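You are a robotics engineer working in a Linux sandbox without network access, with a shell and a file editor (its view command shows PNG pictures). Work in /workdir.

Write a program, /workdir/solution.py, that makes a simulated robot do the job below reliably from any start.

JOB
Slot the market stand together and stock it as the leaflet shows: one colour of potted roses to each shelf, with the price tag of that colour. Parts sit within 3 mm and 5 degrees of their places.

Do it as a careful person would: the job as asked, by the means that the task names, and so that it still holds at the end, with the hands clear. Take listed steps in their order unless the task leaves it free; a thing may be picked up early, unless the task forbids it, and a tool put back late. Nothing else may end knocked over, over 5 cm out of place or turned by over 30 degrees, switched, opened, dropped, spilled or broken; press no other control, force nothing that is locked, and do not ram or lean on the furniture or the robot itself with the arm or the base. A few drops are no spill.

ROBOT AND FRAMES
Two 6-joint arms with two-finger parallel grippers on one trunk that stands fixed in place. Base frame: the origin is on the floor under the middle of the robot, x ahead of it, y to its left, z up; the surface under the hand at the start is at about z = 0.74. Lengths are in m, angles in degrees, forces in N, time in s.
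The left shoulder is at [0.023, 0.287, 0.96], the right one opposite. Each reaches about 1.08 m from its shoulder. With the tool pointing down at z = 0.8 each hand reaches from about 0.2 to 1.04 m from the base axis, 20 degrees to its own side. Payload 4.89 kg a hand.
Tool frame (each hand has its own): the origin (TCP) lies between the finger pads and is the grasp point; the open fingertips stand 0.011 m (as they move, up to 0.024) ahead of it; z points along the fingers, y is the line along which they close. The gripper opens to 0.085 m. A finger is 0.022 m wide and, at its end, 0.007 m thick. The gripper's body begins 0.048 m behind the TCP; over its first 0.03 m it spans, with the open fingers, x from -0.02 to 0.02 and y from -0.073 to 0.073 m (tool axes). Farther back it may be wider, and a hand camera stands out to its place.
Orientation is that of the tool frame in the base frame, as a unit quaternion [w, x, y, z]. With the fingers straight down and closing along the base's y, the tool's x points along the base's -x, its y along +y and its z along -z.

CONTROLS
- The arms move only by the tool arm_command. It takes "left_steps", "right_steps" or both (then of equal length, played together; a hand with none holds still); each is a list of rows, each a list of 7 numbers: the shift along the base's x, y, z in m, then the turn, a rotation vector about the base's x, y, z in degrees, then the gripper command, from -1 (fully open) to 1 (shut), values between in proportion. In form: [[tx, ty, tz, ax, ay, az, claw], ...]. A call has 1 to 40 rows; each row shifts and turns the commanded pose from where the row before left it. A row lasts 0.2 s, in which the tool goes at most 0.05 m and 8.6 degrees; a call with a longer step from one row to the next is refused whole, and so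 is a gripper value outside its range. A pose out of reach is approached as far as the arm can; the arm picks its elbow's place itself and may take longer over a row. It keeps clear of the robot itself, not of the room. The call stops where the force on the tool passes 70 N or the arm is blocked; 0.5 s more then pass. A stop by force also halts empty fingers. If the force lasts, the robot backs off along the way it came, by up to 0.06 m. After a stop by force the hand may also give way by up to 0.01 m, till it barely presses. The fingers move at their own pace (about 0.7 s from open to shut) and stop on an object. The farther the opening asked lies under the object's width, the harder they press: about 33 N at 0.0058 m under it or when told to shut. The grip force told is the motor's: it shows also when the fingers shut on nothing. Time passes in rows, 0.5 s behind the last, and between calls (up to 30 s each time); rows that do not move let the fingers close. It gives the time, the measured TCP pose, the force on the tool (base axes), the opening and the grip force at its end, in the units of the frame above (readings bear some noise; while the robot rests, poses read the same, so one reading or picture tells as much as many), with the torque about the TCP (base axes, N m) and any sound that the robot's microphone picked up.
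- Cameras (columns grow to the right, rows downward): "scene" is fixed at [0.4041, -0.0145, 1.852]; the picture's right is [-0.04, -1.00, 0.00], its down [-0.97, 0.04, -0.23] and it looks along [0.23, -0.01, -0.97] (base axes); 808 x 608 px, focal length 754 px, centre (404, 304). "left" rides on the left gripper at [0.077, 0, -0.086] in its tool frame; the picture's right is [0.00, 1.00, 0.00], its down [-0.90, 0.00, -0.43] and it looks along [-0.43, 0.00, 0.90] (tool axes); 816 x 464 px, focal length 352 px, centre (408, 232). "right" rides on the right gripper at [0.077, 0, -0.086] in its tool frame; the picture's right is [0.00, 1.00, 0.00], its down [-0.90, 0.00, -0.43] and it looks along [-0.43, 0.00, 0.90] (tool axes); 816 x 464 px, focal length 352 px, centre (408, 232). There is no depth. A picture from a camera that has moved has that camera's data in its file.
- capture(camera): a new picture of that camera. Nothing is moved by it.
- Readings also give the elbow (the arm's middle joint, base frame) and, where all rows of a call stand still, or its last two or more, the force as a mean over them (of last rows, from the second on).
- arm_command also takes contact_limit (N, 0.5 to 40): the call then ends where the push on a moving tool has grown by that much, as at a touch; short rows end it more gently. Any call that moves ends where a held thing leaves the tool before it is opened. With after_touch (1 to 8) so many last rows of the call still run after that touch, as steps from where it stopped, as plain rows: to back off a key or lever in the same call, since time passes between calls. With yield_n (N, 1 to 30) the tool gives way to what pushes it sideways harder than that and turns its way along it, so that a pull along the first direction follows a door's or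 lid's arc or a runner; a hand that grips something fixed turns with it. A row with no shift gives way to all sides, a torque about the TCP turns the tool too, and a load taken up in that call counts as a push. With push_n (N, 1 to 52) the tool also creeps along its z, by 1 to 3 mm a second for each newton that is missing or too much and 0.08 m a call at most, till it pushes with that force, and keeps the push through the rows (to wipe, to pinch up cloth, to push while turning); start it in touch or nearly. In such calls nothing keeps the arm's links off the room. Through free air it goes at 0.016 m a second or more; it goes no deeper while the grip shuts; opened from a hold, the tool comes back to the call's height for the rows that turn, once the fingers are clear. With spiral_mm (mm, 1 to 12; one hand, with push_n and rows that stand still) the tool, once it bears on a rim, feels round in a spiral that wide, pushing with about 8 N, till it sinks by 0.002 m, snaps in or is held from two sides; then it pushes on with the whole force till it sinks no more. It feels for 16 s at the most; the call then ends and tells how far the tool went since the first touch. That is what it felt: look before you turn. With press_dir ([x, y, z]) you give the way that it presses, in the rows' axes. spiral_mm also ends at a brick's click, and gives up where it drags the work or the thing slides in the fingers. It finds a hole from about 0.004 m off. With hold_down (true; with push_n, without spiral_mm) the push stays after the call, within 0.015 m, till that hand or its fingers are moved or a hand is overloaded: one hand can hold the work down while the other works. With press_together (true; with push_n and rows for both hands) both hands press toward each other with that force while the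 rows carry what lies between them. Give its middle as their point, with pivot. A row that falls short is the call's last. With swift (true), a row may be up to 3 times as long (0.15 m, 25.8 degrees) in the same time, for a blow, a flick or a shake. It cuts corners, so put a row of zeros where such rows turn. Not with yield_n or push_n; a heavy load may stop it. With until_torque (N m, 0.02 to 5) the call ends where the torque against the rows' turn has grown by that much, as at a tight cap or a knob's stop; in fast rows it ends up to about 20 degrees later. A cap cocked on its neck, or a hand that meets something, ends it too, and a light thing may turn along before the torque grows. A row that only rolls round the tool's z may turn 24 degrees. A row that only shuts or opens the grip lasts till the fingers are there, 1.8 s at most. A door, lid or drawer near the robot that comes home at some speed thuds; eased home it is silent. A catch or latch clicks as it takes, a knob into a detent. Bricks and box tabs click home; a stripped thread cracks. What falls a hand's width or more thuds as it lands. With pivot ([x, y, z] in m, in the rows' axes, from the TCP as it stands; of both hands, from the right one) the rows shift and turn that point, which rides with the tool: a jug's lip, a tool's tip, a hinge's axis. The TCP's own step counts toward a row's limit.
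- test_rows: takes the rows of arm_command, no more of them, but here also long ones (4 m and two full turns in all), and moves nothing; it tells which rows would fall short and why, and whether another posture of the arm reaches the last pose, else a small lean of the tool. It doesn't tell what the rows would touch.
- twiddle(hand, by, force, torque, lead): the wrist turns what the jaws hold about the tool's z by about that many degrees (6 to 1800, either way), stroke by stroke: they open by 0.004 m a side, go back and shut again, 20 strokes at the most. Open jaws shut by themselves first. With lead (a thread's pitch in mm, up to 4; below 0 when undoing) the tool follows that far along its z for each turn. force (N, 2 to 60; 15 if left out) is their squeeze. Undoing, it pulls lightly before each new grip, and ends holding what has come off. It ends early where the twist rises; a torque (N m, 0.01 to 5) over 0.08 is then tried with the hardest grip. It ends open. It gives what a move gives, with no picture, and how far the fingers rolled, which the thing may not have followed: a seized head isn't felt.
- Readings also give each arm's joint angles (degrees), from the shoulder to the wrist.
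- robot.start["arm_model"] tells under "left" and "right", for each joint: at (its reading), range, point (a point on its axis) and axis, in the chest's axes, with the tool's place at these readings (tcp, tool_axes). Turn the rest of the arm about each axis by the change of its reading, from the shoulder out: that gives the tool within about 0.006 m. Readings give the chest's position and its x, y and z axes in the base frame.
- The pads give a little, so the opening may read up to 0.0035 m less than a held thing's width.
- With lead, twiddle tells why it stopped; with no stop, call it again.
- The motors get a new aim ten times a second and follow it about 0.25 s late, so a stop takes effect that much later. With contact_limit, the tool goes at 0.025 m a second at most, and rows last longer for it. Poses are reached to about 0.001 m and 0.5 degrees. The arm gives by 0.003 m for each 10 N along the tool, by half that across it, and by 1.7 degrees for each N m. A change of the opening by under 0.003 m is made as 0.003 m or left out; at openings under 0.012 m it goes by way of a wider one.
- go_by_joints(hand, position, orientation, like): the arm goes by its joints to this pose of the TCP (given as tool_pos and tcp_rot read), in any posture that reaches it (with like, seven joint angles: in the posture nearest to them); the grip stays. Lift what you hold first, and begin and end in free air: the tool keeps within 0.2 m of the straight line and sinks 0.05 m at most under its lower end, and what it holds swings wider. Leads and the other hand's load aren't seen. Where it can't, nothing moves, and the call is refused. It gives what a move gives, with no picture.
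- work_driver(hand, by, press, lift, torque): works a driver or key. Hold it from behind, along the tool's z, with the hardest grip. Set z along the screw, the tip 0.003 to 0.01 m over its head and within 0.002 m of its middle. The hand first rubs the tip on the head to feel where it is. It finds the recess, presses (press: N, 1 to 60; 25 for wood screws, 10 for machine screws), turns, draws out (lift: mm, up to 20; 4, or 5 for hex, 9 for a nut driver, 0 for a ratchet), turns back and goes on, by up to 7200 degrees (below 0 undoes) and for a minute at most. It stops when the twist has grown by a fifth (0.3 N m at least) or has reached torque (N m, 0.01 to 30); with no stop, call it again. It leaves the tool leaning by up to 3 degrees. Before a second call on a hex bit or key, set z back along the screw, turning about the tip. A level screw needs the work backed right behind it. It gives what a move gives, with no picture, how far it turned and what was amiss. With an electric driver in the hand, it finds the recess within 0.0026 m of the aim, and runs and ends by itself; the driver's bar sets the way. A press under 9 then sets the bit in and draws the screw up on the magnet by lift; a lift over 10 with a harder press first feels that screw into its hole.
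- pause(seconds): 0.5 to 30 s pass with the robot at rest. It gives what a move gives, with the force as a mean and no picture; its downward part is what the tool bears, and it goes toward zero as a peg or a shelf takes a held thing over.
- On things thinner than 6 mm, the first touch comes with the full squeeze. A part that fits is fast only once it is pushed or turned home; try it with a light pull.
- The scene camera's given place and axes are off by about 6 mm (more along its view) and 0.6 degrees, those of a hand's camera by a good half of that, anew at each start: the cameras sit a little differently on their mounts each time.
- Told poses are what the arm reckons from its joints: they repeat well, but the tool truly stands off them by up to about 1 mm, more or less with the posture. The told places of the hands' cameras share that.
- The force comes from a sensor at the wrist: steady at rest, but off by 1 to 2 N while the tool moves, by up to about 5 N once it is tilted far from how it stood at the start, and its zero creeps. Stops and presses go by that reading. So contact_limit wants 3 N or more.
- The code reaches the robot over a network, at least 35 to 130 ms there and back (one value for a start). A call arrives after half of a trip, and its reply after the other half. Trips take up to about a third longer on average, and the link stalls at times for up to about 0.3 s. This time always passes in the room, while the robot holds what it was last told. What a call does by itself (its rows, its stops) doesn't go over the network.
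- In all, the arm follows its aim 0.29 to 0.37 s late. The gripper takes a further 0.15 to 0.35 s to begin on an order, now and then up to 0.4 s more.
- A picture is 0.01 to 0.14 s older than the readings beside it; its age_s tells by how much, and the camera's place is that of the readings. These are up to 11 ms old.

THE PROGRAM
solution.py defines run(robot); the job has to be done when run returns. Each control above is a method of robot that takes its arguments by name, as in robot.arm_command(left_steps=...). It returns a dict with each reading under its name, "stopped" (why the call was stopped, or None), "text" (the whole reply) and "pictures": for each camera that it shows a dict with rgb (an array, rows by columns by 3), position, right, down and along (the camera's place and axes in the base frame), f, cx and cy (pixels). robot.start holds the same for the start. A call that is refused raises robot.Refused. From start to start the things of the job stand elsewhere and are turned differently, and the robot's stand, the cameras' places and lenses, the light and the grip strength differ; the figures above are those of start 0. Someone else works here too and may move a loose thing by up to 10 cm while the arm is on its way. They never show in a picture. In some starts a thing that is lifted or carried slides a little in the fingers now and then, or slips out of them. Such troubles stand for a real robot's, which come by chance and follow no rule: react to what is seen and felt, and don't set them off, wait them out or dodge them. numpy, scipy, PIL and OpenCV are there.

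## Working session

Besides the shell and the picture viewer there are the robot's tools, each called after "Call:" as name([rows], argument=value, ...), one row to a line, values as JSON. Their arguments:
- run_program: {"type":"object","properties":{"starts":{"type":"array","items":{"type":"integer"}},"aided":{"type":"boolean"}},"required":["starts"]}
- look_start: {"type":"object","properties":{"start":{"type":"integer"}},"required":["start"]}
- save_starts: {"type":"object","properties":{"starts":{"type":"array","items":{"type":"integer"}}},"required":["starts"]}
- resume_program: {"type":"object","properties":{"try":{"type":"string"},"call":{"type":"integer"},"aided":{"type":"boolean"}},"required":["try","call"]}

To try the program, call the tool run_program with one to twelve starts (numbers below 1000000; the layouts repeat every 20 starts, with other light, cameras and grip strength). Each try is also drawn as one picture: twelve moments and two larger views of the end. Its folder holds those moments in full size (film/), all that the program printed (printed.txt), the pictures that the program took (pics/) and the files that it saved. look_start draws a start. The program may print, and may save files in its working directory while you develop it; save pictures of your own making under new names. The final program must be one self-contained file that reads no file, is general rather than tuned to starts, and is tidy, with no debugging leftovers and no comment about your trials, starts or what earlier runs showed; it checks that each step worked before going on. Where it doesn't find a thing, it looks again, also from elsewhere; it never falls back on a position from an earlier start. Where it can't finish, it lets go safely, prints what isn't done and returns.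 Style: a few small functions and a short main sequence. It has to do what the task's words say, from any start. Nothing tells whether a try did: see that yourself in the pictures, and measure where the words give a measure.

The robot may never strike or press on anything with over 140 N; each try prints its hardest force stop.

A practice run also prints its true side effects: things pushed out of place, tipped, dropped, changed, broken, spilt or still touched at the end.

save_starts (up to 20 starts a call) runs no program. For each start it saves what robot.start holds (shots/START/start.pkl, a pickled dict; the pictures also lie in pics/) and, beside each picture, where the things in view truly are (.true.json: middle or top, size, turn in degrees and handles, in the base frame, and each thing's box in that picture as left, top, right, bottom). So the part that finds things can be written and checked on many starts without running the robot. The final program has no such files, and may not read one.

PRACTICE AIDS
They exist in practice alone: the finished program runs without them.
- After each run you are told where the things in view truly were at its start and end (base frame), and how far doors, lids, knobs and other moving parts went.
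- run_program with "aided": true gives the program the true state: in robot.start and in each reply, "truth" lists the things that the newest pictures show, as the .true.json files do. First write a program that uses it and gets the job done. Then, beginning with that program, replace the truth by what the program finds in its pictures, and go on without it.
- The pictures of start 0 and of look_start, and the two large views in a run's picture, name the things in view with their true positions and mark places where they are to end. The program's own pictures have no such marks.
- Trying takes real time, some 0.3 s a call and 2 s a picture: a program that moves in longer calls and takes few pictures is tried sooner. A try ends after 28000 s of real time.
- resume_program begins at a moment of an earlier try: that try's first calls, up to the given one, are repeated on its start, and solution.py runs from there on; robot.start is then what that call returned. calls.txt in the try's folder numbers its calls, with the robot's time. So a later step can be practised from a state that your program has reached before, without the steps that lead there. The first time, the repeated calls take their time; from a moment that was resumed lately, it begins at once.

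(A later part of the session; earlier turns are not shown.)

Call:
run_program(starts=[212,213,214,215,216,217,218,219,220,221,222,229], aided=false)

```text
start 212: the program ran to its end; ended at 650 s after 320 calls; force stops 0; side effects: none; picture: runs/034_start212/film.png
truly, at the start (base frame, m): stand foot middle [0.792, -0.042, 0.749], turned -91.0 degrees; stepped side middle [0.774, -0.437, 0.837], turned -92.0 degrees; stepped side middle [0.773, -0.482, 0.837], turned -92.0 degrees; stand shelf middle [0.774, 0.35, 0.773], turned -6.0 degrees; potted rose middle [0.796, -0.287, 0.782], turned 155.0 degrees; potted rose middle [0.704, -0.374, 0.782], turned 145.0 degrees; potted rose middle [0.64, -0.458, 0.782], turned -85.0 degrees; price tag middle [0.881, -0.332, 0.767], turned -92.0 degrees; stand shelf middle [0.767, 0.277, 0.773], turned -6.0 degrees; potted rose middle [0.631, -0.389, 0.782], turned 132.0 degrees; potted rose middle [0.848, -0.257, 0.782], turned -85.0 degrees; potted rose middle [0.813, -0.354, 0.782], turned -18.0 degrees; price tag middle [0.879, -0.394, 0.767], turned -92.0 degrees; stand shelf middle [0.76, 0.205, 0.773], turned -6.0 degrees; potted rose middle [0.734, -0.261, 0.782], turned -92.0 degrees; potted rose middle [0.629, -0.311, 0.782], turned -22.0 degrees
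truly, at the end (base frame, m): stand foot middle [0.792, -0.042, 0.749], turned -91.0 degrees; stepped side middle [0.792, -0.152, 0.837], turned -91.0 degrees; stepped side middle [0.795, 0.068, 0.837], turned -91.0 degrees; stand shelf middle [0.78, -0.042, 0.823], turned -91.0 degrees; potted rose middle [0.729, -0.074, 0.796], turned 153.0 degrees; potted rose middle [0.731, 0.032, 0.796], turned 146.0 degrees; potted rose middle [0.731, -0.021, 0.796], turned -85.0 degrees; price tag middle [0.729, -0.12, 0.799], turned -91.0 degrees; stand shelf middle [0.83, -0.043, 0.859], turned -91.0 degrees; potted rose middle [0.781, -0.022, 0.832], turned 130.0 degrees; potted rose middle [0.78, -0.074, 0.832], turned -85.0 degrees; potted rose middle [0.782, 0.032, 0.832], turned -18.0 degrees; price tag middle [0.779, -0.12, 0.835], turned -91.0 degrees; stand shelf middle [0.73, -0.042, 0.787], turned -91.0 degrees; potted rose middle [0.829, -0.074, 0.868], turned -93.0 degrees; potted rose middle [0.83, -0.022, 0.868], turned -22.0 degrees

start 213: the program ran to its end; ended at 675 s after 313 calls; force stops 0; side effects: none; picture: runs/034_start213/film.png
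truly, at the start (base frame, m): stand foot middle [0.715, -0.125, 0.749], turned -90.0 degrees; stepped side middle [0.689, -0.491, 0.837], turned -82.0 degrees; stepped side middle [0.696, -0.535, 0.837], turned -82.0 degrees; stand shelf middle [0.663, 0.275, 0.773], turned 6.0 degrees; potted rose middle [0.597, -0.67, 0.756], turned -172.0 degrees; potted rose middle [0.552, -0.334, 0.782], turned -82.0 degrees; potted rose middle [0.698, -0.453, 0.782], turned -162.0 degrees; price tag middle [0.776, -0.368, 0.767], turned -82.0 degrees; stand shelf middle [0.67, 0.203, 0.773], turned 6.0 degrees; potted rose middle [0.552, -0.505, 0.782], turned 166.0 degrees; potted rose middle [0.696, -0.384, 0.782], turned -5.0 degrees; potted rose middle [0.835, -0.494, 0.782], turned -34.0 degrees; price tag middle [0.785, -0.43, 0.767], turned -82.0 degrees; stand shelf middle [0.678, 0.13, 0.773], turned 6.0 degrees; potted rose middle [0.606, -0.347, 0.782], turned -160.0 degrees; potted rose middle [0.561, -0.395, 0.782], turned -82.0 degrees
truly, at the end (base frame, m): stand foot middle [0.715, -0.125, 0.749], turned -90.0 degrees; stepped side middle [0.716, -0.235, 0.837], turned -90.0 degrees; stepped side middle [0.716, -0.015, 0.837], turned -90.0 degrees; stand shelf middle [0.753, -0.125, 0.859], turned -90.0 degrees; potted rose middle [0.652, -0.051, 0.796], turned 85.0 degrees; potted rose middle [0.654, -0.157, 0.796], turned -80.0 degrees; potted rose middle [0.653, -0.104, 0.796], turned -163.0 degrees; price tag middle [0.653, -0.203, 0.799], turned -90.0 degrees; stand shelf middle [0.703, -0.125, 0.823], turned -90.0 degrees; potted rose middle [0.704, -0.051, 0.832], turned 168.0 degrees; potted rose middle [0.704, -0.157, 0.832], turned -6.0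 degrees; potted rose middle [0.703, -0.104, 0.832], turned -34.0 degrees; price tag middle [0.703, -0.203, 0.835], turned -90.0 degrees; stand shelf middle [0.653, -0.125, 0.787], turned -90.0 degrees; potted rose middle [0.753, -0.157, 0.868], turned -160.0 degrees; potted rose middle [0.752, -0.051, 0.868], turned -63.0 degrees

start 214: the program ran to its end; ended at 787 s after 481 calls; force stops 0; side effects: none; picture: runs/034_start214/film.png
truly, at the start (base frame, m): stand foot middle [0.722, -0.038, 0.749], turned -90.0 degrees; stepped side middle [0.675, -0.4, 0.837], turned -85.0 degrees; stepped side middle [0.679, -0.444, 0.837], turned -85.0 degrees; stand shelf middle [0.667, 0.382, 0.773], turned 4.0 degrees; potted rose middle [0.534, -0.225, 0.782], turned -24.0 degrees; potted rose middle [0.537, -0.428, 0.782], turned -56.0 degrees; potted rose middle [0.694, -0.347, 0.782], turned -85.0 degrees; price tag middle [0.77, -0.284, 0.767], turned -85.0 degrees; stand shelf middle [0.672, 0.309, 0.773], turned 4.0 degrees; potted rose middle [0.558, -0.358, 0.782], turned -85.0 degrees; potted rose middle [0.71, -0.212, 0.782], turned -85.0 degrees; potted rose middle [0.673, -0.295, 0.782], turned -128.0 degrees; price tag middle [0.775, -0.345, 0.767], turned -85.0 degrees; stand shelf middle [0.677, 0.237, 0.773], turned 4.0 degrees; potted rose middle [0.604, -0.265, 0.782], turned 165.0 degrees; potted rose middle [0.554, -0.296, 0.782], turned -85.0 degrees
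truly, at the end (base frame, m): stand foot middle [0.722, -0.038, 0.749], turned -90.0 degrees; stepped side middle [0.722, 0.072, 0.837], turned -90.0 degrees; stepped side middle [0.723, -0.148, 0.837], turned -90.0 degrees; stand shelf middle [0.71, -0.038, 0.823], turned -90.0 degrees; potted rose middle [0.66, -0.018, 0.796], turned -33.0 degrees; potted rose middle [0.659, 0.035, 0.796], turned -56.0 degrees; potted rose middle [0.66, -0.071, 0.796], turned -84.0 degrees; price tag middle [0.66, -0.117, 0.799], turned -89.0 degrees; stand shelf middle [0.76, -0.038, 0.859], turned -90.0 degrees; potted rose middle [0.71, -0.07, 0.832], turned -84.0 degrees; potted rose middle [0.709, 0.036, 0.832], turned -140.0 degrees; potted rose middle [0.71, -0.017, 0.832], turned -108.0 degrees; price tag middle [0.71, -0.116, 0.835], turned -90.0 degrees; stand shelf middle [0.66, -0.039, 0.787], turned -90.0 degrees; potted rose middle [0.76, -0.07, 0.868], turned 168.0 degrees; potted rose middle [0.76, -0.017, 0.868], turned -84.0 degrees

start 215: the program ran to its end; ended at 652 s after 297 calls; force stops 0; side effects: none; picture: runs/034_start215/film.png
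truly, at the start (base frame, m): stand foot middle [0.691, -0.029, 0.749], turned -92.0 degrees; stepped side middle [0.715, -0.392, 0.837], turned -85.0 degrees; stepped side middle [0.719, -0.437, 0.837], turned -85.0 degrees; stand shelf middle [0.659, 0.381, 0.773], turned 8.0 degrees; potted rose middle [0.894, -0.556, 0.756], turned -7.0 degrees; potted rose middle [0.559, -0.219, 0.782], turned 129.0 degrees; potted rose middle [0.653, -0.302, 0.782], turned 95.0 degrees; price tag middle [0.81, -0.276, 0.767], turned -85.0 degrees; stand shelf middle [0.669, 0.309, 0.773], turned 8.0 degrees; potted rose middle [0.573, -0.4, 0.782], turned -130.0 degrees; potted rose middle [0.731, -0.283, 0.782], turned -177.0 degrees; potted rose middle [0.739, -0.333, 0.782], turned 169.0 degrees; price tag middle [0.815, -0.338, 0.767], turned -85.0 degrees; stand shelf middle [0.679, 0.236, 0.773], turned 8.0 degrees; potted rose middle [0.657, -0.221, 0.782], turned -85.0 degrees; potted rose middle [0.559, -0.292, 0.782], turned -156.0 degrees
truly, at the end (base frame, m): stand foot middle [0.692, -0.029, 0.749], turned -92.0 degrees; stepped side middle [0.689, -0.139, 0.837], turned -92.0 degrees; stepped side middle [0.696, 0.081, 0.837], turned -92.0 degrees; stand shelf middle [0.63, -0.027, 0.787], turned -92.0 degrees; potted rose middle [0.631, 0.047, 0.796], turned -6.0 degrees; potted rose middle [0.631, -0.006, 0.796], turned 123.0 degrees; potted rose middle [0.629, -0.058, 0.796], turned 94.0 degrees; price tag middle [0.627, -0.105, 0.799], turned -92.0 degrees; stand shelf middle [0.679, -0.028, 0.823], turned -92.0 degrees; potted rose middle [0.679, -0.06, 0.832], turned -130.0 degrees; potted rose middle [0.68, -0.007, 0.832], turned -144.0 degrees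; potted rose middle [0.682, 0.046, 0.832], turned 167.0 degrees; price tag middle [0.677, -0.106, 0.835], turned -91.0 degrees; stand shelf middle [0.729, -0.03, 0.859], turned -92.0 degrees; potted rose middle [0.731, 0.044, 0.868], turned -127.0 degrees; potted rose middle [0.727, -0.062, 0.868], turned -157.0 degrees

start 216: the program ran to its end; ended at 649 s after 306 calls; force stops 0; side effects: none; picture: runs/034_start216/film.png
truly, at the start (base frame, m): stand foot middle [0.719, -0.082, 0.749], turned -99.0 degrees; stepped side middle [0.695, -0.465, 0.837], turned -86.0 degrees; stepped side middle [0.698, -0.51, 0.837], turned -86.0 degrees; stand shelf middle [0.689, 0.346, 0.773], turned -4.0 degrees; potted rose middle [0.643, -0.355, 0.782], turned -86.0 degrees; potted rose middle [0.556, -0.418, 0.782], turned 30.0 degrees; potted rose middle [0.83, -0.496, 0.782], turned -120.0 degrees; price tag middle [0.792, -0.35, 0.767], turned -86.0 degrees; stand shelf middle [0.684, 0.273, 0.773], turned -4.0 degrees; potted rose middle [0.547, -0.476, 0.782], turned 143.0 degrees; potted rose middle [0.564, -0.309, 0.782], turned -68.0 degrees; potted rose middle [0.71, -0.35, 0.782], turned -86.0 degrees; price tag middle [0.796, -0.412, 0.767], turned -86.0 degrees; stand shelf middle [0.679, 0.2, 0.773], turned -4.0 degrees; potted rose middle [0.638, -0.293, 0.782], turned -86.0 degrees; potted rose middle [0.575, -0.36, 0.782], turned -86.0 degrees
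truly, at the end (base frame, m): stand foot middle [0.719, -0.082, 0.749], turned -99.0 degrees; stepped side middle [0.738, 0.027, 0.837], turned -99.0 degrees; stepped side middle [0.704, -0.191, 0.837], turned -99.0 degrees; stand shelf middle [0.658, -0.072, 0.787], turned -99.0 degrees; potted rose middle [0.654, -0.104, 0.796], turned -88.0 degrees; potted rose middle [0.661, -0.052, 0.796], turned 24.0 degrees; potted rose middle [0.67, 0.001, 0.796], turned -133.0 degrees; price tag middle [0.646, -0.149, 0.799], turned -99.0 degrees; stand shelf middle [0.757, -0.088, 0.859], turned -99.0 degrees; potted rose middle [0.719, -0.008, 0.832], turned 170.0 degrees; potted rose middle [0.711, -0.059, 0.832], turned -77.0 degrees; potted rose middle [0.703, -0.112, 0.832], turned -93.0 degrees; price tag middle [0.696, -0.157, 0.835], turned -99.0 degrees; stand shelf middle [0.708, -0.08, 0.823], turned -99.0 degrees; potted rose middle [0.752, -0.119, 0.868], turned -93.0 degrees; potted rose middle [0.768, -0.014, 0.868], turned -43.0 degrees

start 217: the program ran to its end; ended at 655 s after 317 calls; force stops 0; side effects: none; picture: runs/034_start217/film.png
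truly, at the start (base frame, m): stand foot middle [0.651, -0.012, 0.749], turned -87.0 degrees; stepped side middle [0.651, -0.393, 0.837], turned -86.0 degrees; stepped side middle [0.655, -0.438, 0.837], turned -86.0 degrees; stand shelf middle [0.634, 0.389, 0.773], turned -3.0 degrees; potted rose middle [0.545, -0.28, 0.782], turned -60.0 degrees; potted rose middle [0.525, -0.228, 0.782], turned -86.0 degrees; potted rose middle [0.662, -0.268, 0.782], turned 96.0 degrees; price tag middle [0.747, -0.278, 0.767], turned -86.0 degrees; stand shelf middle [0.631, 0.316, 0.773], turned -3.0 degrees; potted rose middle [0.504, -0.353, 0.782], turned 100.0 degrees; potted rose middle [0.661, -0.217, 0.782], turned -86.0 degrees; potted rose middle [0.607, -0.335, 0.782], turned 150.0 degrees; price tag middle [0.751, -0.339, 0.767], turned -86.0 degrees; stand shelf middle [0.628, 0.243, 0.773], turned -3.0 degrees; potted rose middle [0.593, -0.222, 0.782], turned -86.0 degrees; potted rose middle [0.795, -0.548, 0.756], turned -171.0 degrees
truly, at the end (base frame, m): stand foot middle [0.651, -0.012, 0.749], turned -87.0 degrees; stepped side middle [0.658, -0.122, 0.837], turned -87.0 degrees; stepped side middle [0.646, 0.098, 0.837], turned -87.0 degrees; stand shelf middle [0.59, -0.016, 0.787], turned -87.0 degrees; potted rose middle [0.586, 0.058, 0.796], turned -54.0 degrees; potted rose middle [0.589, 0.005, 0.796], turned -64.0 degrees; potted rose middle [0.592, -0.048, 0.796], turned 104.0 degrees; price tag middle [0.594, -0.094, 0.799], turned -87.0 degrees; stand shelf middle [0.639, -0.013, 0.823], turned -87.0 degrees; potted rose middle [0.639, 0.008, 0.832], turned 105.0 degrees; potted rose middle [0.635, 0.061, 0.832], turned -48.0 degrees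; potted rose middle [0.641, -0.045, 0.832], turned 150.0 degrees; price tag middle [0.644, -0.091, 0.835], turned -87.0 degrees; stand shelf middle [0.689, -0.01, 0.859], turned -87.0 degrees; potted rose middle [0.691, -0.043, 0.868], turned -81.0 degrees; potted rose middle [0.685, 0.063, 0.868], turned 57.0 degrees

start 218: the program ran to its end; ended at 600 s after 229 calls; force stops 0; side effects: none; picture: runs/034_start218/film.png
truly, at the start (base frame, m): stand foot middle [0.765, -0.125, 0.749], turned -90.0 degrees; stepped side middle [0.74, -0.475, 0.837], turned -91.0 degrees; stepped side middle [0.739, -0.52, 0.837], turned -91.0 degrees; stand shelf middle [0.732, 0.27, 0.773], turned -3.0 degrees; potted rose middle [0.707, -0.352, 0.782], turned -171.0 degrees; potted rose middle [0.595, -0.42, 0.782], turned -66.0 degrees; potted rose middle [0.764, -0.425, 0.782], turned -91.0 degrees; price tag middle [0.846, -0.369, 0.767], turned -91.0 degrees; stand shelf middle [0.729, 0.197, 0.773], turned -3.0 degrees; potted rose middle [0.764, -0.378, 0.782], turned 78.0 degrees; potted rose middle [0.784, -0.314, 0.782], turned -55.0 degrees; potted rose middle [0.7, -0.288, 0.782], turned 88.0 degrees; price tag middle [0.844, -0.431, 0.767], turned -91.0 degrees; stand shelf middle [0.725, 0.124, 0.773], turned -3.0 degrees; potted rose middle [0.924, -0.553, 0.756], turned 86.0 degrees; potted rose middle [0.629, -0.36, 0.782], turned -91.0 degrees
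truly, at the end (base frame, m): stand foot middle [0.766, -0.125, 0.749], turned -90.0 degrees; stepped side middle [0.766, -0.235, 0.837], turned -90.0 degrees; stepped side middle [0.767, -0.014, 0.837], turned -90.0 degrees; stand shelf middle [0.803, -0.125, 0.859], turned -90.0 degrees; potted rose middle [0.707, -0.352, 0.782], turned -171.0 degrees; potted rose middle [0.595, -0.42, 0.782], turned -66.0 degrees; potted rose middle [0.764, -0.425, 0.782], turned -91.0 degrees; price tag middle [0.846, -0.369, 0.767], turned -91.0 degrees; stand shelf middle [0.704, -0.125, 0.787], turned -90.0 degrees; potted rose middle [0.764, -0.378, 0.782], turned 78.0 degrees; potted rose middle [0.784, -0.314, 0.782], turned -55.0 degrees; potted rose middle [0.7, -0.288, 0.782], turned 88.0 degrees; price tag middle [0.844, -0.431, 0.767], turned -91.0 degrees; stand shelf middle [0.754, -0.124, 0.823], turned -90.0 degrees; potted rose middle [0.924, -0.553, 0.756], turned 86.0 degrees; potted rose middle [0.629, -0.36, 0.782], turned -91.0 degrees
side: it slipped out of the fingers
sign: it does not sit in its place
sign: it is out of reach
sign: it is out of reach
sign: it is out of reach
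sign: it is out of reach
not done: sign
not done: purple rose
not done: purple tag
not done: purple rose
not done: purple rose
not done: red rose
not done: red tag
not done: red rose
not done: red rose
not done: yellow rose
not done: yellow tag
not done: yellow rose
not done: yellow rose

start 219: the program ran to its end; ended at 575 s after 293 calls; force stops 0; side effects: none; picture: runs/034_start219/film.png
truly, at the start (base frame, m): stand foot middle [0.628, 0.03, 0.749], turned -90.0 degrees; stepped side middle [0.579, -0.352, 0.837], turned -86.0 degrees; stepped side middle [0.582, -0.397, 0.837], turned -86.0 degrees; stand shelf middle [0.556, 0.425, 0.773], turned 8.0 degrees; potted rose middle [0.638, -0.163, 0.782], turned -173.0 degrees; potted rose middle [0.453, -0.173, 0.782], turned -2.0 degrees; potted rose middle [0.549, -0.312, 0.782], turned 145.0 degrees; price tag middle [0.676, -0.237, 0.767], turned -86.0 degrees; stand shelf middle [0.567, 0.353, 0.773], turned 8.0 degrees; potted rose middle [0.546, -0.241, 0.782], turned 6.0 degrees; potted rose middle [0.537, -0.165, 0.782], turned -78.0 degrees; potted rose middle [0.61, -0.249, 0.782], turned 104.0 degrees; price tag middle [0.68, -0.299, 0.767], turned -86.0 degrees; stand shelf middle [0.577, 0.281, 0.773], turned 8.0 degrees; potted rose middle [0.435, -0.393, 0.782], turned 21.0 degrees; potted rose middle [0.451, -0.301, 0.782], turned -27.0 degrees
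truly, at the end (base frame, m): stand foot middle [0.628, 0.03, 0.749], turned -90.0 degrees; stepped side middle [0.629, 0.14, 0.837], turned -90.0 degrees; stepped side middle [0.629, -0.08, 0.837], turned -90.0 degrees; stand shelf middle [0.566, 0.03, 0.787], turned -90.0 degrees; potted rose middle [0.566, 0.105, 0.796], turned -124.0 degrees; potted rose middle [0.567, -0.001, 0.796], turned -4.0 degrees; potted rose middle [0.566, 0.051, 0.796], turned 146.0 degrees; price tag middle [0.566, -0.047, 0.799], turned -90.0 degrees; stand shelf middle [0.616, 0.03, 0.823], turned -90.0 degrees; potted rose middle [0.617, 0.104, 0.832], turned 11.0 degrees; potted rose middle [0.616, -0.002, 0.832], turned -79.0 degrees; potted rose middle [0.616, 0.051, 0.832], turned 101.0 degrees; price tag middle [0.616, -0.048, 0.835], turned -90.0 degrees; stand shelf middle [0.666, 0.03, 0.859], turned -90.0 degrees; potted rose middle [0.667, 0.104, 0.868], turned 20.0 degrees; potted rose middle [0.666, 0.051, 0.868], turned -28.0 degrees

start 220: the program ran to its end; ended at 565 s after 287 calls; force stops 0; side effects: none; picture: runs/034_start220/film.png
truly, at the start (base frame, m): stand foot middle [0.692, -0.016, 0.749], turned -77.0 degrees; stepped side middle [0.682, -0.396, 0.837], turned -90.0 degrees; stepped side middle [0.681, -0.441, 0.837], turned -90.0 degrees; stand shelf middle [0.658, 0.406, 0.773], turned 5.0 degrees; potted rose middle [0.637, -0.282, 0.782], turned -90.0 degrees; potted rose middle [0.569, -0.22, 0.782], turned -90.0 degrees; potted rose middle [0.695, -0.359, 0.782], turned -25.0 degrees; price tag middle [0.786, -0.288, 0.767], turned -90.0 degrees; stand shelf middle [0.664, 0.334, 0.773], turned 5.0 degrees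; potted rose middle [0.569, -0.344, 0.782], turned -90.0 degrees; potted rose middle [0.823, -0.432, 0.782], turned -74.0 degrees; potted rose middle [0.705, -0.283, 0.782], turned -90.0 degrees; price tag middle [0.786, -0.35, 0.767], turned -90.0 degrees; stand shelf middle [0.67, 0.261, 0.773], turned 5.0 degrees; potted rose middle [0.637, -0.22, 0.782], turned -90.0 degrees; potted rose middle [0.54, -0.273, 0.782], turned 35.0 degrees
truly, at the end (base frame, m): stand foot middle [0.692, -0.016, 0.749], turned -77.0 degrees; stepped side middle [0.668, 0.091, 0.837], turned -77.0 degrees; stepped side middle [0.718, -0.123, 0.837], turned -77.0 degrees; stand shelf middle [0.632, -0.03, 0.787], turned -77.0 degrees; potted rose middle [0.628, -0.009, 0.796], turned -94.0 degrees; potted rose middle [0.64, -0.061, 0.796], turned -88.0 degrees; potted rose middle [0.615, 0.042, 0.796], turned -29.0 degrees; price tag middle [0.65, -0.106, 0.799], turned -77.0 degrees; stand shelf middle [0.729, -0.008, 0.859], turned -77.0 degrees; potted rose middle [0.676, 0.002, 0.832], turned -94.0 degrees; potted rose middle [0.663, 0.054, 0.832], turned -84.0 degrees; potted rose middle [0.688, -0.05, 0.832], turned -93.0 degrees; price tag middle [0.699, -0.095, 0.835], turned -77.0 degrees; stand shelf middle [0.681, -0.019, 0.823], turned -77.0 degrees; potted rose middle [0.712, 0.064, 0.868], turned -77.0 degrees; potted rose middle [0.736, -0.039, 0.868], turned 28.0 degrees

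start 221: the program ran to its end; ended at 575 s after 287 calls; force stops 0; side effects: none; picture: runs/034_start221/film.png
truly, at the start (base frame, m): stand foot middle [0.746, 0.061, 0.749], turned -172.0 degrees; stepped side middle [0.767, -0.357, 0.837], turned -86.0 degrees; stepped side middle [0.771, -0.402, 0.837], turned -86.0 degrees; stand shelf middle [0.725, 0.435, 0.773], turned 2.0 degrees; potted rose middle [0.714, -0.248, 0.782], turned -86.0 degrees; potted rose middle [0.773, -0.305, 0.782], turned -63.0 degrees; potted rose middle [0.898, -0.397, 0.782], turned 49.0 degrees; price tag middle [0.863, -0.242, 0.767], turned -86.0 degrees; stand shelf middle [0.728, 0.362, 0.773], turned 2.0 degrees; potted rose middle [0.71, -0.197, 0.782], turned -18.0 degrees; potted rose middle [0.763, -0.188, 0.782], turned -169.0 degrees; potted rose middle [0.63, -0.375, 0.782], turned 70.0 degrees; price tag middle [0.868, -0.304, 0.767], turned -86.0 degrees; stand shelf middle [0.731, 0.289, 0.773], turned 2.0 degrees; potted rose middle [0.652, -0.176, 0.782], turned -55.0 degrees; potted rose middle [0.617, -0.254, 0.782], turned -118.0 degrees
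truly, at the end (base frame, m): stand foot middle [0.746, 0.061, 0.749], turned -172.0 degrees; stepped side middle [0.637, 0.046, 0.837], turned 8.0 degrees; stepped side middle [0.854, 0.077, 0.837], turned 8.0 degrees; stand shelf middle [0.74, 0.098, 0.859], turned 8.0 degrees; potted rose middle [0.786, 0.005, 0.796], turned -76.0 degrees; potted rose middle [0.734, -0.003, 0.796], turned -53.0 degrees; potted rose middle [0.681, -0.011, 0.796], turned 59.0 degrees; price tag middle [0.831, 0.011, 0.799], turned 8.0 degrees; stand shelf middle [0.754, -0.001, 0.787], turned 8.0 degrees; potted rose middle [0.674, 0.039, 0.832], turned -9.0 degrees; potted rose middle [0.726, 0.046, 0.832], turned -124.0 degrees; potted rose middle [0.778, 0.053, 0.832], turned 80.0 degrees; price tag middle [0.824, 0.06, 0.835], turned 8.0 degrees; stand shelf middle [0.747, 0.049, 0.823], turned 8.0 degrees; potted rose middle [0.719, 0.096, 0.868], turned -67.0 degrees; potted rose middle [0.772, 0.102, 0.868], turned -114.0 degrees

start 222: the program ran to its end; ended at 591 s after 295 calls; force stops 0; side effects: none; picture: runs/034_start222/film.png
truly, at the start (base frame, m): stand foot middle [0.693, 0.082, 0.749], turned -11.0 degrees; stepped side middle [0.711, -0.291, 0.837], turned -86.0 degrees; stepped side middle [0.714, -0.336, 0.837], turned -86.0 degrees; stand shelf middle [0.675, 0.478, 0.773], turned 2.0 degrees; potted rose middle [0.658, -0.181, 0.782], turned -86.0 degrees; potted rose middle [0.51, -0.332, 0.756], turned 89.0 degrees; potted rose middle [0.993, -0.285, 0.764], turned -19.0 degrees; price tag middle [0.807, -0.176, 0.767], turned -86.0 degrees; stand shelf middle [0.678, 0.405, 0.773], turned 2.0 degrees; potted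 rose middle [0.561, -0.257, 0.782], turned -1.0 degrees; potted rose middle [0.581, -0.129, 0.782], turned 173.0 degrees; potted rose middle [0.709, -0.124, 0.782], turned -158.0 degrees; price tag middle [0.811, -0.237, 0.767], turned -86.0 degrees; stand shelf middle [0.68, 0.332, 0.773], turned 2.0 degrees; potted rose middle [0.653, -0.119, 0.782], turned -86.0 degrees; potted rose middle [0.59, -0.186, 0.782], turned -86.0 degrees
truly, at the end (base frame, m): stand foot middle [0.693, 0.082, 0.749], turned -11.0 degrees; stepped side middle [0.585, 0.103, 0.837], turned -11.0 degrees; stepped side middle [0.801, 0.063, 0.837], turned -11.0 degrees; stand shelf middle [0.681, 0.021, 0.787], turned -10.0 degrees; potted rose middle [0.712, 0.016, 0.796], turned -79.0 degrees; potted rose middle [0.608, 0.035, 0.796], turned 23.0 degrees; potted rose middle [0.66, 0.025, 0.796], turned 1.0 degrees; price tag middle [0.758, 0.007, 0.799], turned -10.0 degrees; stand shelf middle [0.7, 0.119, 0.859], turned -11.0 degrees; potted rose middle [0.618, 0.084, 0.832], turned 4.0 degrees; potted rose middle [0.669, 0.075, 0.832], turned -179.0 degrees; potted rose middle [0.722, 0.064, 0.832], turned -153.0 degrees; price tag middle [0.767, 0.056, 0.835], turned -11.0 degrees; stand shelf middle [0.69, 0.07, 0.823], turned -10.0 degrees; potted rose middle [0.627, 0.133, 0.868], turned -62.0 degrees; potted rose middle [0.731, 0.113, 0.868], turned -79.0 degrees

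start 229: the program ran to its end; ended at 592 s after 294 calls; force stops 0; side effects: none; picture: runs/034_start229/film.png
truly, at the start (base frame, m): stand foot middle [0.733, -0.066, 0.749], turned -85.0 degrees; stepped side middle [0.676, -0.445, 0.837], turned -90.0 degrees; stepped side middle [0.676, -0.49, 0.837], turned -90.0 degrees; stand shelf middle [0.657, 0.325, 0.773], turned 3.0 degrees; potted rose middle [0.631, -0.332, 0.782], turned -90.0 degrees; potted rose middle [0.55, -0.287, 0.782], turned -71.0 degrees; potted rose middle [0.699, -0.394, 0.782], turned -90.0 degrees; price tag middle [0.78, -0.337, 0.767], turned -90.0 degrees; stand shelf middle [0.661, 0.252, 0.773], turned 3.0 degrees; potted rose middle [0.57, -0.352, 0.782], turned -92.0 degrees; potted rose middle [0.701, -0.256, 0.782], turned -11.0 degrees; potted rose middle [0.699, -0.332, 0.782], turned -90.0 degrees; price tag middle [0.78, -0.399, 0.767], turned -90.0 degrees; stand shelf middle [0.665, 0.179, 0.773], turned 3.0 degrees; potted rose middle [0.631, -0.27, 0.782], turned -90.0 degrees; potted rose middle [0.535, -0.489, 0.782], turned 138.0 degrees
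truly, at the end (base frame, m): stand foot middle [0.733, -0.066, 0.749], turned -85.0 degrees; stepped side middle [0.725, 0.044, 0.837], turned -85.0 degrees; stepped side middle [0.744, -0.176, 0.837], turned -85.0 degrees; stand shelf middle [0.672, -0.072, 0.787], turned -85.0 degrees; potted rose middle [0.675, -0.103, 0.796], turned -85.0 degrees; potted rose middle [0.67, -0.051, 0.796], turned -66.0 degrees; potted rose middle [0.665, 0.001, 0.796], turned -85.0 degrees; price tag middle [0.679, -0.149, 0.799], turned -85.0 degrees; stand shelf middle [0.721, -0.067, 0.823], turned -85.0 degrees; potted rose middle [0.72, -0.046, 0.832], turned -88.0 degrees; potted rose middle [0.716, 0.007, 0.832], turned -27.0 degrees; potted rose middle [0.724, -0.099, 0.832], turned -85.0 degrees; price tag middle [0.728, -0.145, 0.835], turned -85.0 degrees; stand shelf middle [0.771, -0.062, 0.859], turned -85.0 degrees; potted rose middle [0.774, -0.095, 0.868], turned -85.0 degrees; potted rose middle [0.765, 0.012, 0.868], turned 144.0 degrees
```

```bash
cd /workdir && ls runs/034_start218 runs/034_start218/film; ls runs/034_start218/pics | head -150 | tr '\n' ' '; cat runs/034_start218/printed.txt; cat dev/vt.py
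```

```text
runs/034_start218:
calls.txt
film
film.png
pics
printed.txt
solution.py

runs/034_start218/film:
00_0s.png
01_28s.png
02_47s.png
03_87s.png
04_123s.png
05_149s.png
06_186s.png
07_224s.png
08_280s.png
09_354s.png
10_471s.png
11_600s.png
000_left.json 000_left.png 000_right.json 000_right.png 000_scene.json 000_scene.png 003_left.json 003_left.png 006_left.json 006_left.png 008_left.json 008_left.png 011_left.json 011_left.png 013_left.json 013_left.png 016_left.json 016_left.png 020_right.json 020_right.png 022_right.json 022_right.png 024_right.json 024_right.png 027_right.json 027_right.png 029_right.json 029_right.png 032_right.json 032_right.png 035_right.json 035_right.png 037_right.json 037_right.png 040_scene.json 040_scene.png 042_right.json 042_right.png 045_right.json 045_right.png 047_right.json 047_right.png 050_right.json 050_right.png 052_right.json 052_right.png 055_right.json 055_right.png 057_right.json 057_right.png 059_right.json 059_right.png 062_right.json 062_right.png 064_right.json 064_right.png 066_right.json 066_right.png 069_right.json 069_right.png 072_right.json 072_right.png 077_right.json 077_right.png 089_right.json 089_right.png 091_right.json 091_right.png 098_right.json 098_right.png 101_right.json 101_right.png 103_right.json 103_right.png 105_right.json 105_right.png 108_right.json 108_right.png 110_right.json 110_right.png 115_right.json 115_right.png 125_right.json 125_right.png 129_left.json 129_left.png 134_left.json 134_left.png 143_left.json 143_left.png 145_left.json 145_left.png 150_left.json 150_left.png 174_left.json 174_left.png 180_left.json 180_left.png 183_left.json 183_left.png 187_left.json 187_left.png 195_left.json 195_left.png 197_left.json 197_left.png 202_left.json 202_left.png 208_left.json 208_left.png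 213_right.json 213_right.png 215_right.json 215_right.png 217_right.json 217_right.png 219_right.json 219_right.png 221_right.json 221_right.png 224_right.json 224_right.png 226_right.json 226_right.png 228_right.json 228_right.png 230_right.json 230_right.png 232_right.json 232_right.png 235_right.json 235_right.png 237_right.json 237_right.png 239_right.json 239_right.png 241_right.json 241_right.png 243_right.json 243_right.png 246_right.json 246_right.png 248_right.json 248_right.png 250_right.json 250_right.png 252_right.json 252_right.png 254_right.json 254_right.png side: it slipped out of the fingers
sign: it does not sit in its place
sign: it is out of reach
sign: it is out of reach
sign: it is out of reach
sign: it is out of reach
not done: sign
not done: purple rose
not done: purple tag
not done: purple rose
not done: purple rose
not done: red rose
not done: red tag
not done: red rose
not done: red rose
not done: yellow rose
not done: yellow tag
not done: yellow rose
not done: yellow rose
import sys,glob,json,os,pickle,time
sys.path.insert(0,'/workdir/dev')
import util
for f in sorted(glob.glob('/workdir/src/*.py')): exec(compile(open(f).read(),f,'exec'))
np.set_printoptions(precision=2,suppress=True,linewidth=170)
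def mkview(path,lens,gap=0.085,tcp=None):
    c=util.load(path)
    if 'scene' in path: return View(c)
    told=shift(*c['position']); told[:3,:3]=Rotation.from_matrix(np.column_stack([c['right'],c['down'],c['along']])).as_matrix()
    first=os.path.dirname(path)+'/000_'+os.path.basename(path).split('_')[1]
    if first not in _GAINS and first!=path and os.path.exists(first): _GAINS[first]=mkview(first,np.zeros(6)).gains
    return View(c,lens,(told@inv(CAMERA_MOUNT))[:3,3] if tcp is None else tcp,gap,_GAINS.get(first))
_GAINS={}
def truth(s):
    th={}
    for c in ['scene','left','right']:
        for t in json.load(open(f'/workdir/shots/{s%20}/pics/000_{c}.true.json'))['things']: th[(t['name'],tuple(t['centre']))]=t
    return list(th.values())
def mm6(T): return as_six(T)*[1e3,1e3,1e3,1,1,1]
def xyzh(T): return np.r_[T[:3,3]*1e3,heading(T)]
def draw(view,items,scale=2,others=(),mask=True):
    im=view.rgb.clip(0,255).astype(np.uint8).copy()
    if mask: im[view.free==0]=im[view.free==0]//2+np.array([0,50,0],np.uint8)
    im=cv2.resize(im,None,fx=scale,fy=scale,interpolation=cv2.INTER_CUBIC)
    for part,T in items:
        pts,pix,ac,sg=visible_edges(view,part,T,'wood',[o for o in list(items)+list(others) if o[1] is not T and hasattr(o[0],'hides')])
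        for p,s in zip(pix,sg):
            q=((p+0.5)*scale-0.5).round().astype(int)
            if np.abs(q).max()<1e5: cv2.circle(im,tuple(map(int,q)),1,{1:(0,255,0),-1:(255,0,255),0:(0,255,255)}[int(s)],-1)
    return im
def pics(run,cam): return sorted(p for p in glob.glob(f'/workdir/runs/{run}/pics/*_{cam}.png'))
def orth(v,T,xr,yr,res,ax=(0,1),w=0):
    xs=np.arange(xr[0],xr[1],res); ys=np.arange(yr[1],yr[0],-res)
    P=np.full((len(ys),len(xs),3),float(w)); P[...,ax[0]]=xs[None]; P[...,ax[1]]=ys[:,None]
    uv=v.project(apply(T,P)).astype(np.float32)
    return cv2.remap(v.rgb,uv,None,cv2.INTER_CUBIC).clip(0,255).astype(np.uint8)
def blobs(im,xr,yr,res,thr,lo=20,hi=1000):
    g=im.astype(float).mean(2); m=(g<thr).astype(np.uint8)
    n,lab,st,cen=cv2.connectedComponentsWithStats(m)
    return [np.round([(xr[0]+cen[i,0]*res)*1e3,(yr[1]-cen[i,1]*res)*1e3,st[i,2]*res*1e3,st[i,3]*res*1e3],1) for i in range(1,n) if lo*1e-6<st[i,4]*res*res<hi*1e-6]
LS=(3.5,3.5,7,.4,.4,.4)
def edge_offsets(acc,views,part,T,others=(),reach=2):
    """per outline segment: how far (mm) the seen edge lies outside the model's"""
    for v in views:
        pts,pix,ac,st=match_edges(v,part,T,'wood',others,reach)
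        if not len(pts): continue
        uv=(pts@part.basis.T)
        e=part.ends-part.starts; d=uv[:,None,:2]-part.starts
        s=np.clip((d*e).sum(2)/(e*e).sum(1),0,1); seg=np.linalg.norm(d-s[...,None]*e,axis=2).argmin(1)
        n=np.c_[unit(e)[:,1],-unit(e)[:,0],np.zeros(len(e))][seg]@part.basis
        p0=v.project(apply(T,pts)); g=((v.project(apply(T,pts+MM*n))-p0)*ac).sum(1); r=((pix-p0)*ac).sum(1)
        onface=np.abs(uv[:,2,None]-part.depths).min(1)<1e-6
        for k,a,b,c,o in zip(seg,r,g,st,onface):
            if c>0.05 and abs(b)>0.5 and o: acc.setdefault(k,[]).append(a/b)
def report(acc,part,minlen=2.5):
    for k in sorted(acc):
        a,b=part.starts[k]*1e3,part.ends[k]*1e3
        if np.linalg.norm(a-b)>minlen and len(acc[k])>3: print(f'({a[0]:.1f},{a[1]:.1f})-({b[0]:.1f},{b[1]:.1f}) {np.median(acc[k]):+.2f} n{len(acc[k])}',end=' | ')
    print()
def caps(run): return pickle.load(open(f'/workdir/runs/{run}/caps.pkl','rb'))
def picpath(run,c):
    ps=sorted(glob.glob(f"/workdir/runs/{run}/pics/*_{c['cam']}.png"),key=lambda p:int(os.path.basename(p).split('_')[0]))
    n=sum(d['cam']==c['cam'] for d in caps(run))
    return ps[len(ps)-n+c['k']-1]
def state(run,n=10**9):
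    ps=sorted((int(p.split('_')[-1][:-4]),p) for p in glob.glob(f'/workdir/runs/{run}/state_*.pkl'))
    return pickle.load(open(([p for k,p in ps if k<=n] or [ps[0][1]])[-1],'rb'))
def cap(run,n):
    c=[c for c in caps(run) if c['n']==n][0]
    v=mkview(picpath(run,c),state(run)['hands'][c['cam']=='right'][0],c['gap'],c.get('tcp')); v.truth=c['truth']; v.n=n; v.cam=c['cam']
    return v
def show(ims,cols=2,name='v'):
    h=max(i.shape[0] for i in ims); w=max(i.shape[1] for i in ims)
    ims=[np.pad(i.astype(np.uint8),((0,h-i.shape[0]),(0,w-i.shape[1]),(0,0))) for i in ims]
    while len(ims)%cols: ims.append(ims[0]*0)
    util.save(f'/workdir/dev/{name}.png',np.vstack([np.hstack(ims[k:k+cols]) for k in range(0,len(ims),cols)]))
def label(im,t):
    im=np.ascontiguousarray(im.astype(np.uint8)); cv2.putText(im,str(t),(5,20),0,0.6,(255,255,0),2); return im
def heading(T): return np.degrees(np.arctan2(T[1, 0], T[0, 0]))

class FakeRobot:
    class Refused(Exception): pass
    def __init__(s,n): s.start=pickle.load(open(f'/workdir/shots/{n%20}/start.pkl','rb'))
def mkroom(run,n):
    room=Room(FakeRobot(int(run.split('start')[1]))); st=state(run,n); kinds={k.name:k for k in KINDS}
    room.stand=st['stand']; room.built=[(FRAME+STOCK)[i] for i in st['built']]; room.loose={kinds[n]:v for n,v in st['loose'].items()}
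    room.vacant.update(zip((ROSE,TAG,SIDE,SHELF,SIGN),st['vacant'])); room.snags=st['snags']; room.headroom=LOW
    for h,(lens,claw,bound,aim,ch) in zip(room.hands,st['hands']):
        h.lens[:]=lens; h.claw=claw; h.bound=bound; h.aim=aim; h.chain.__dict__.update(ch)
    return room
def allpics(run,cam=None):
    ps=[p for p in glob.glob(f'/workdir/runs/{run}/pics/*.png') if cam is None or cam in os.path.basename(p)]
    return sorted(ps,key=lambda p:int(os.path.basename(p).split('_')[0]))
```

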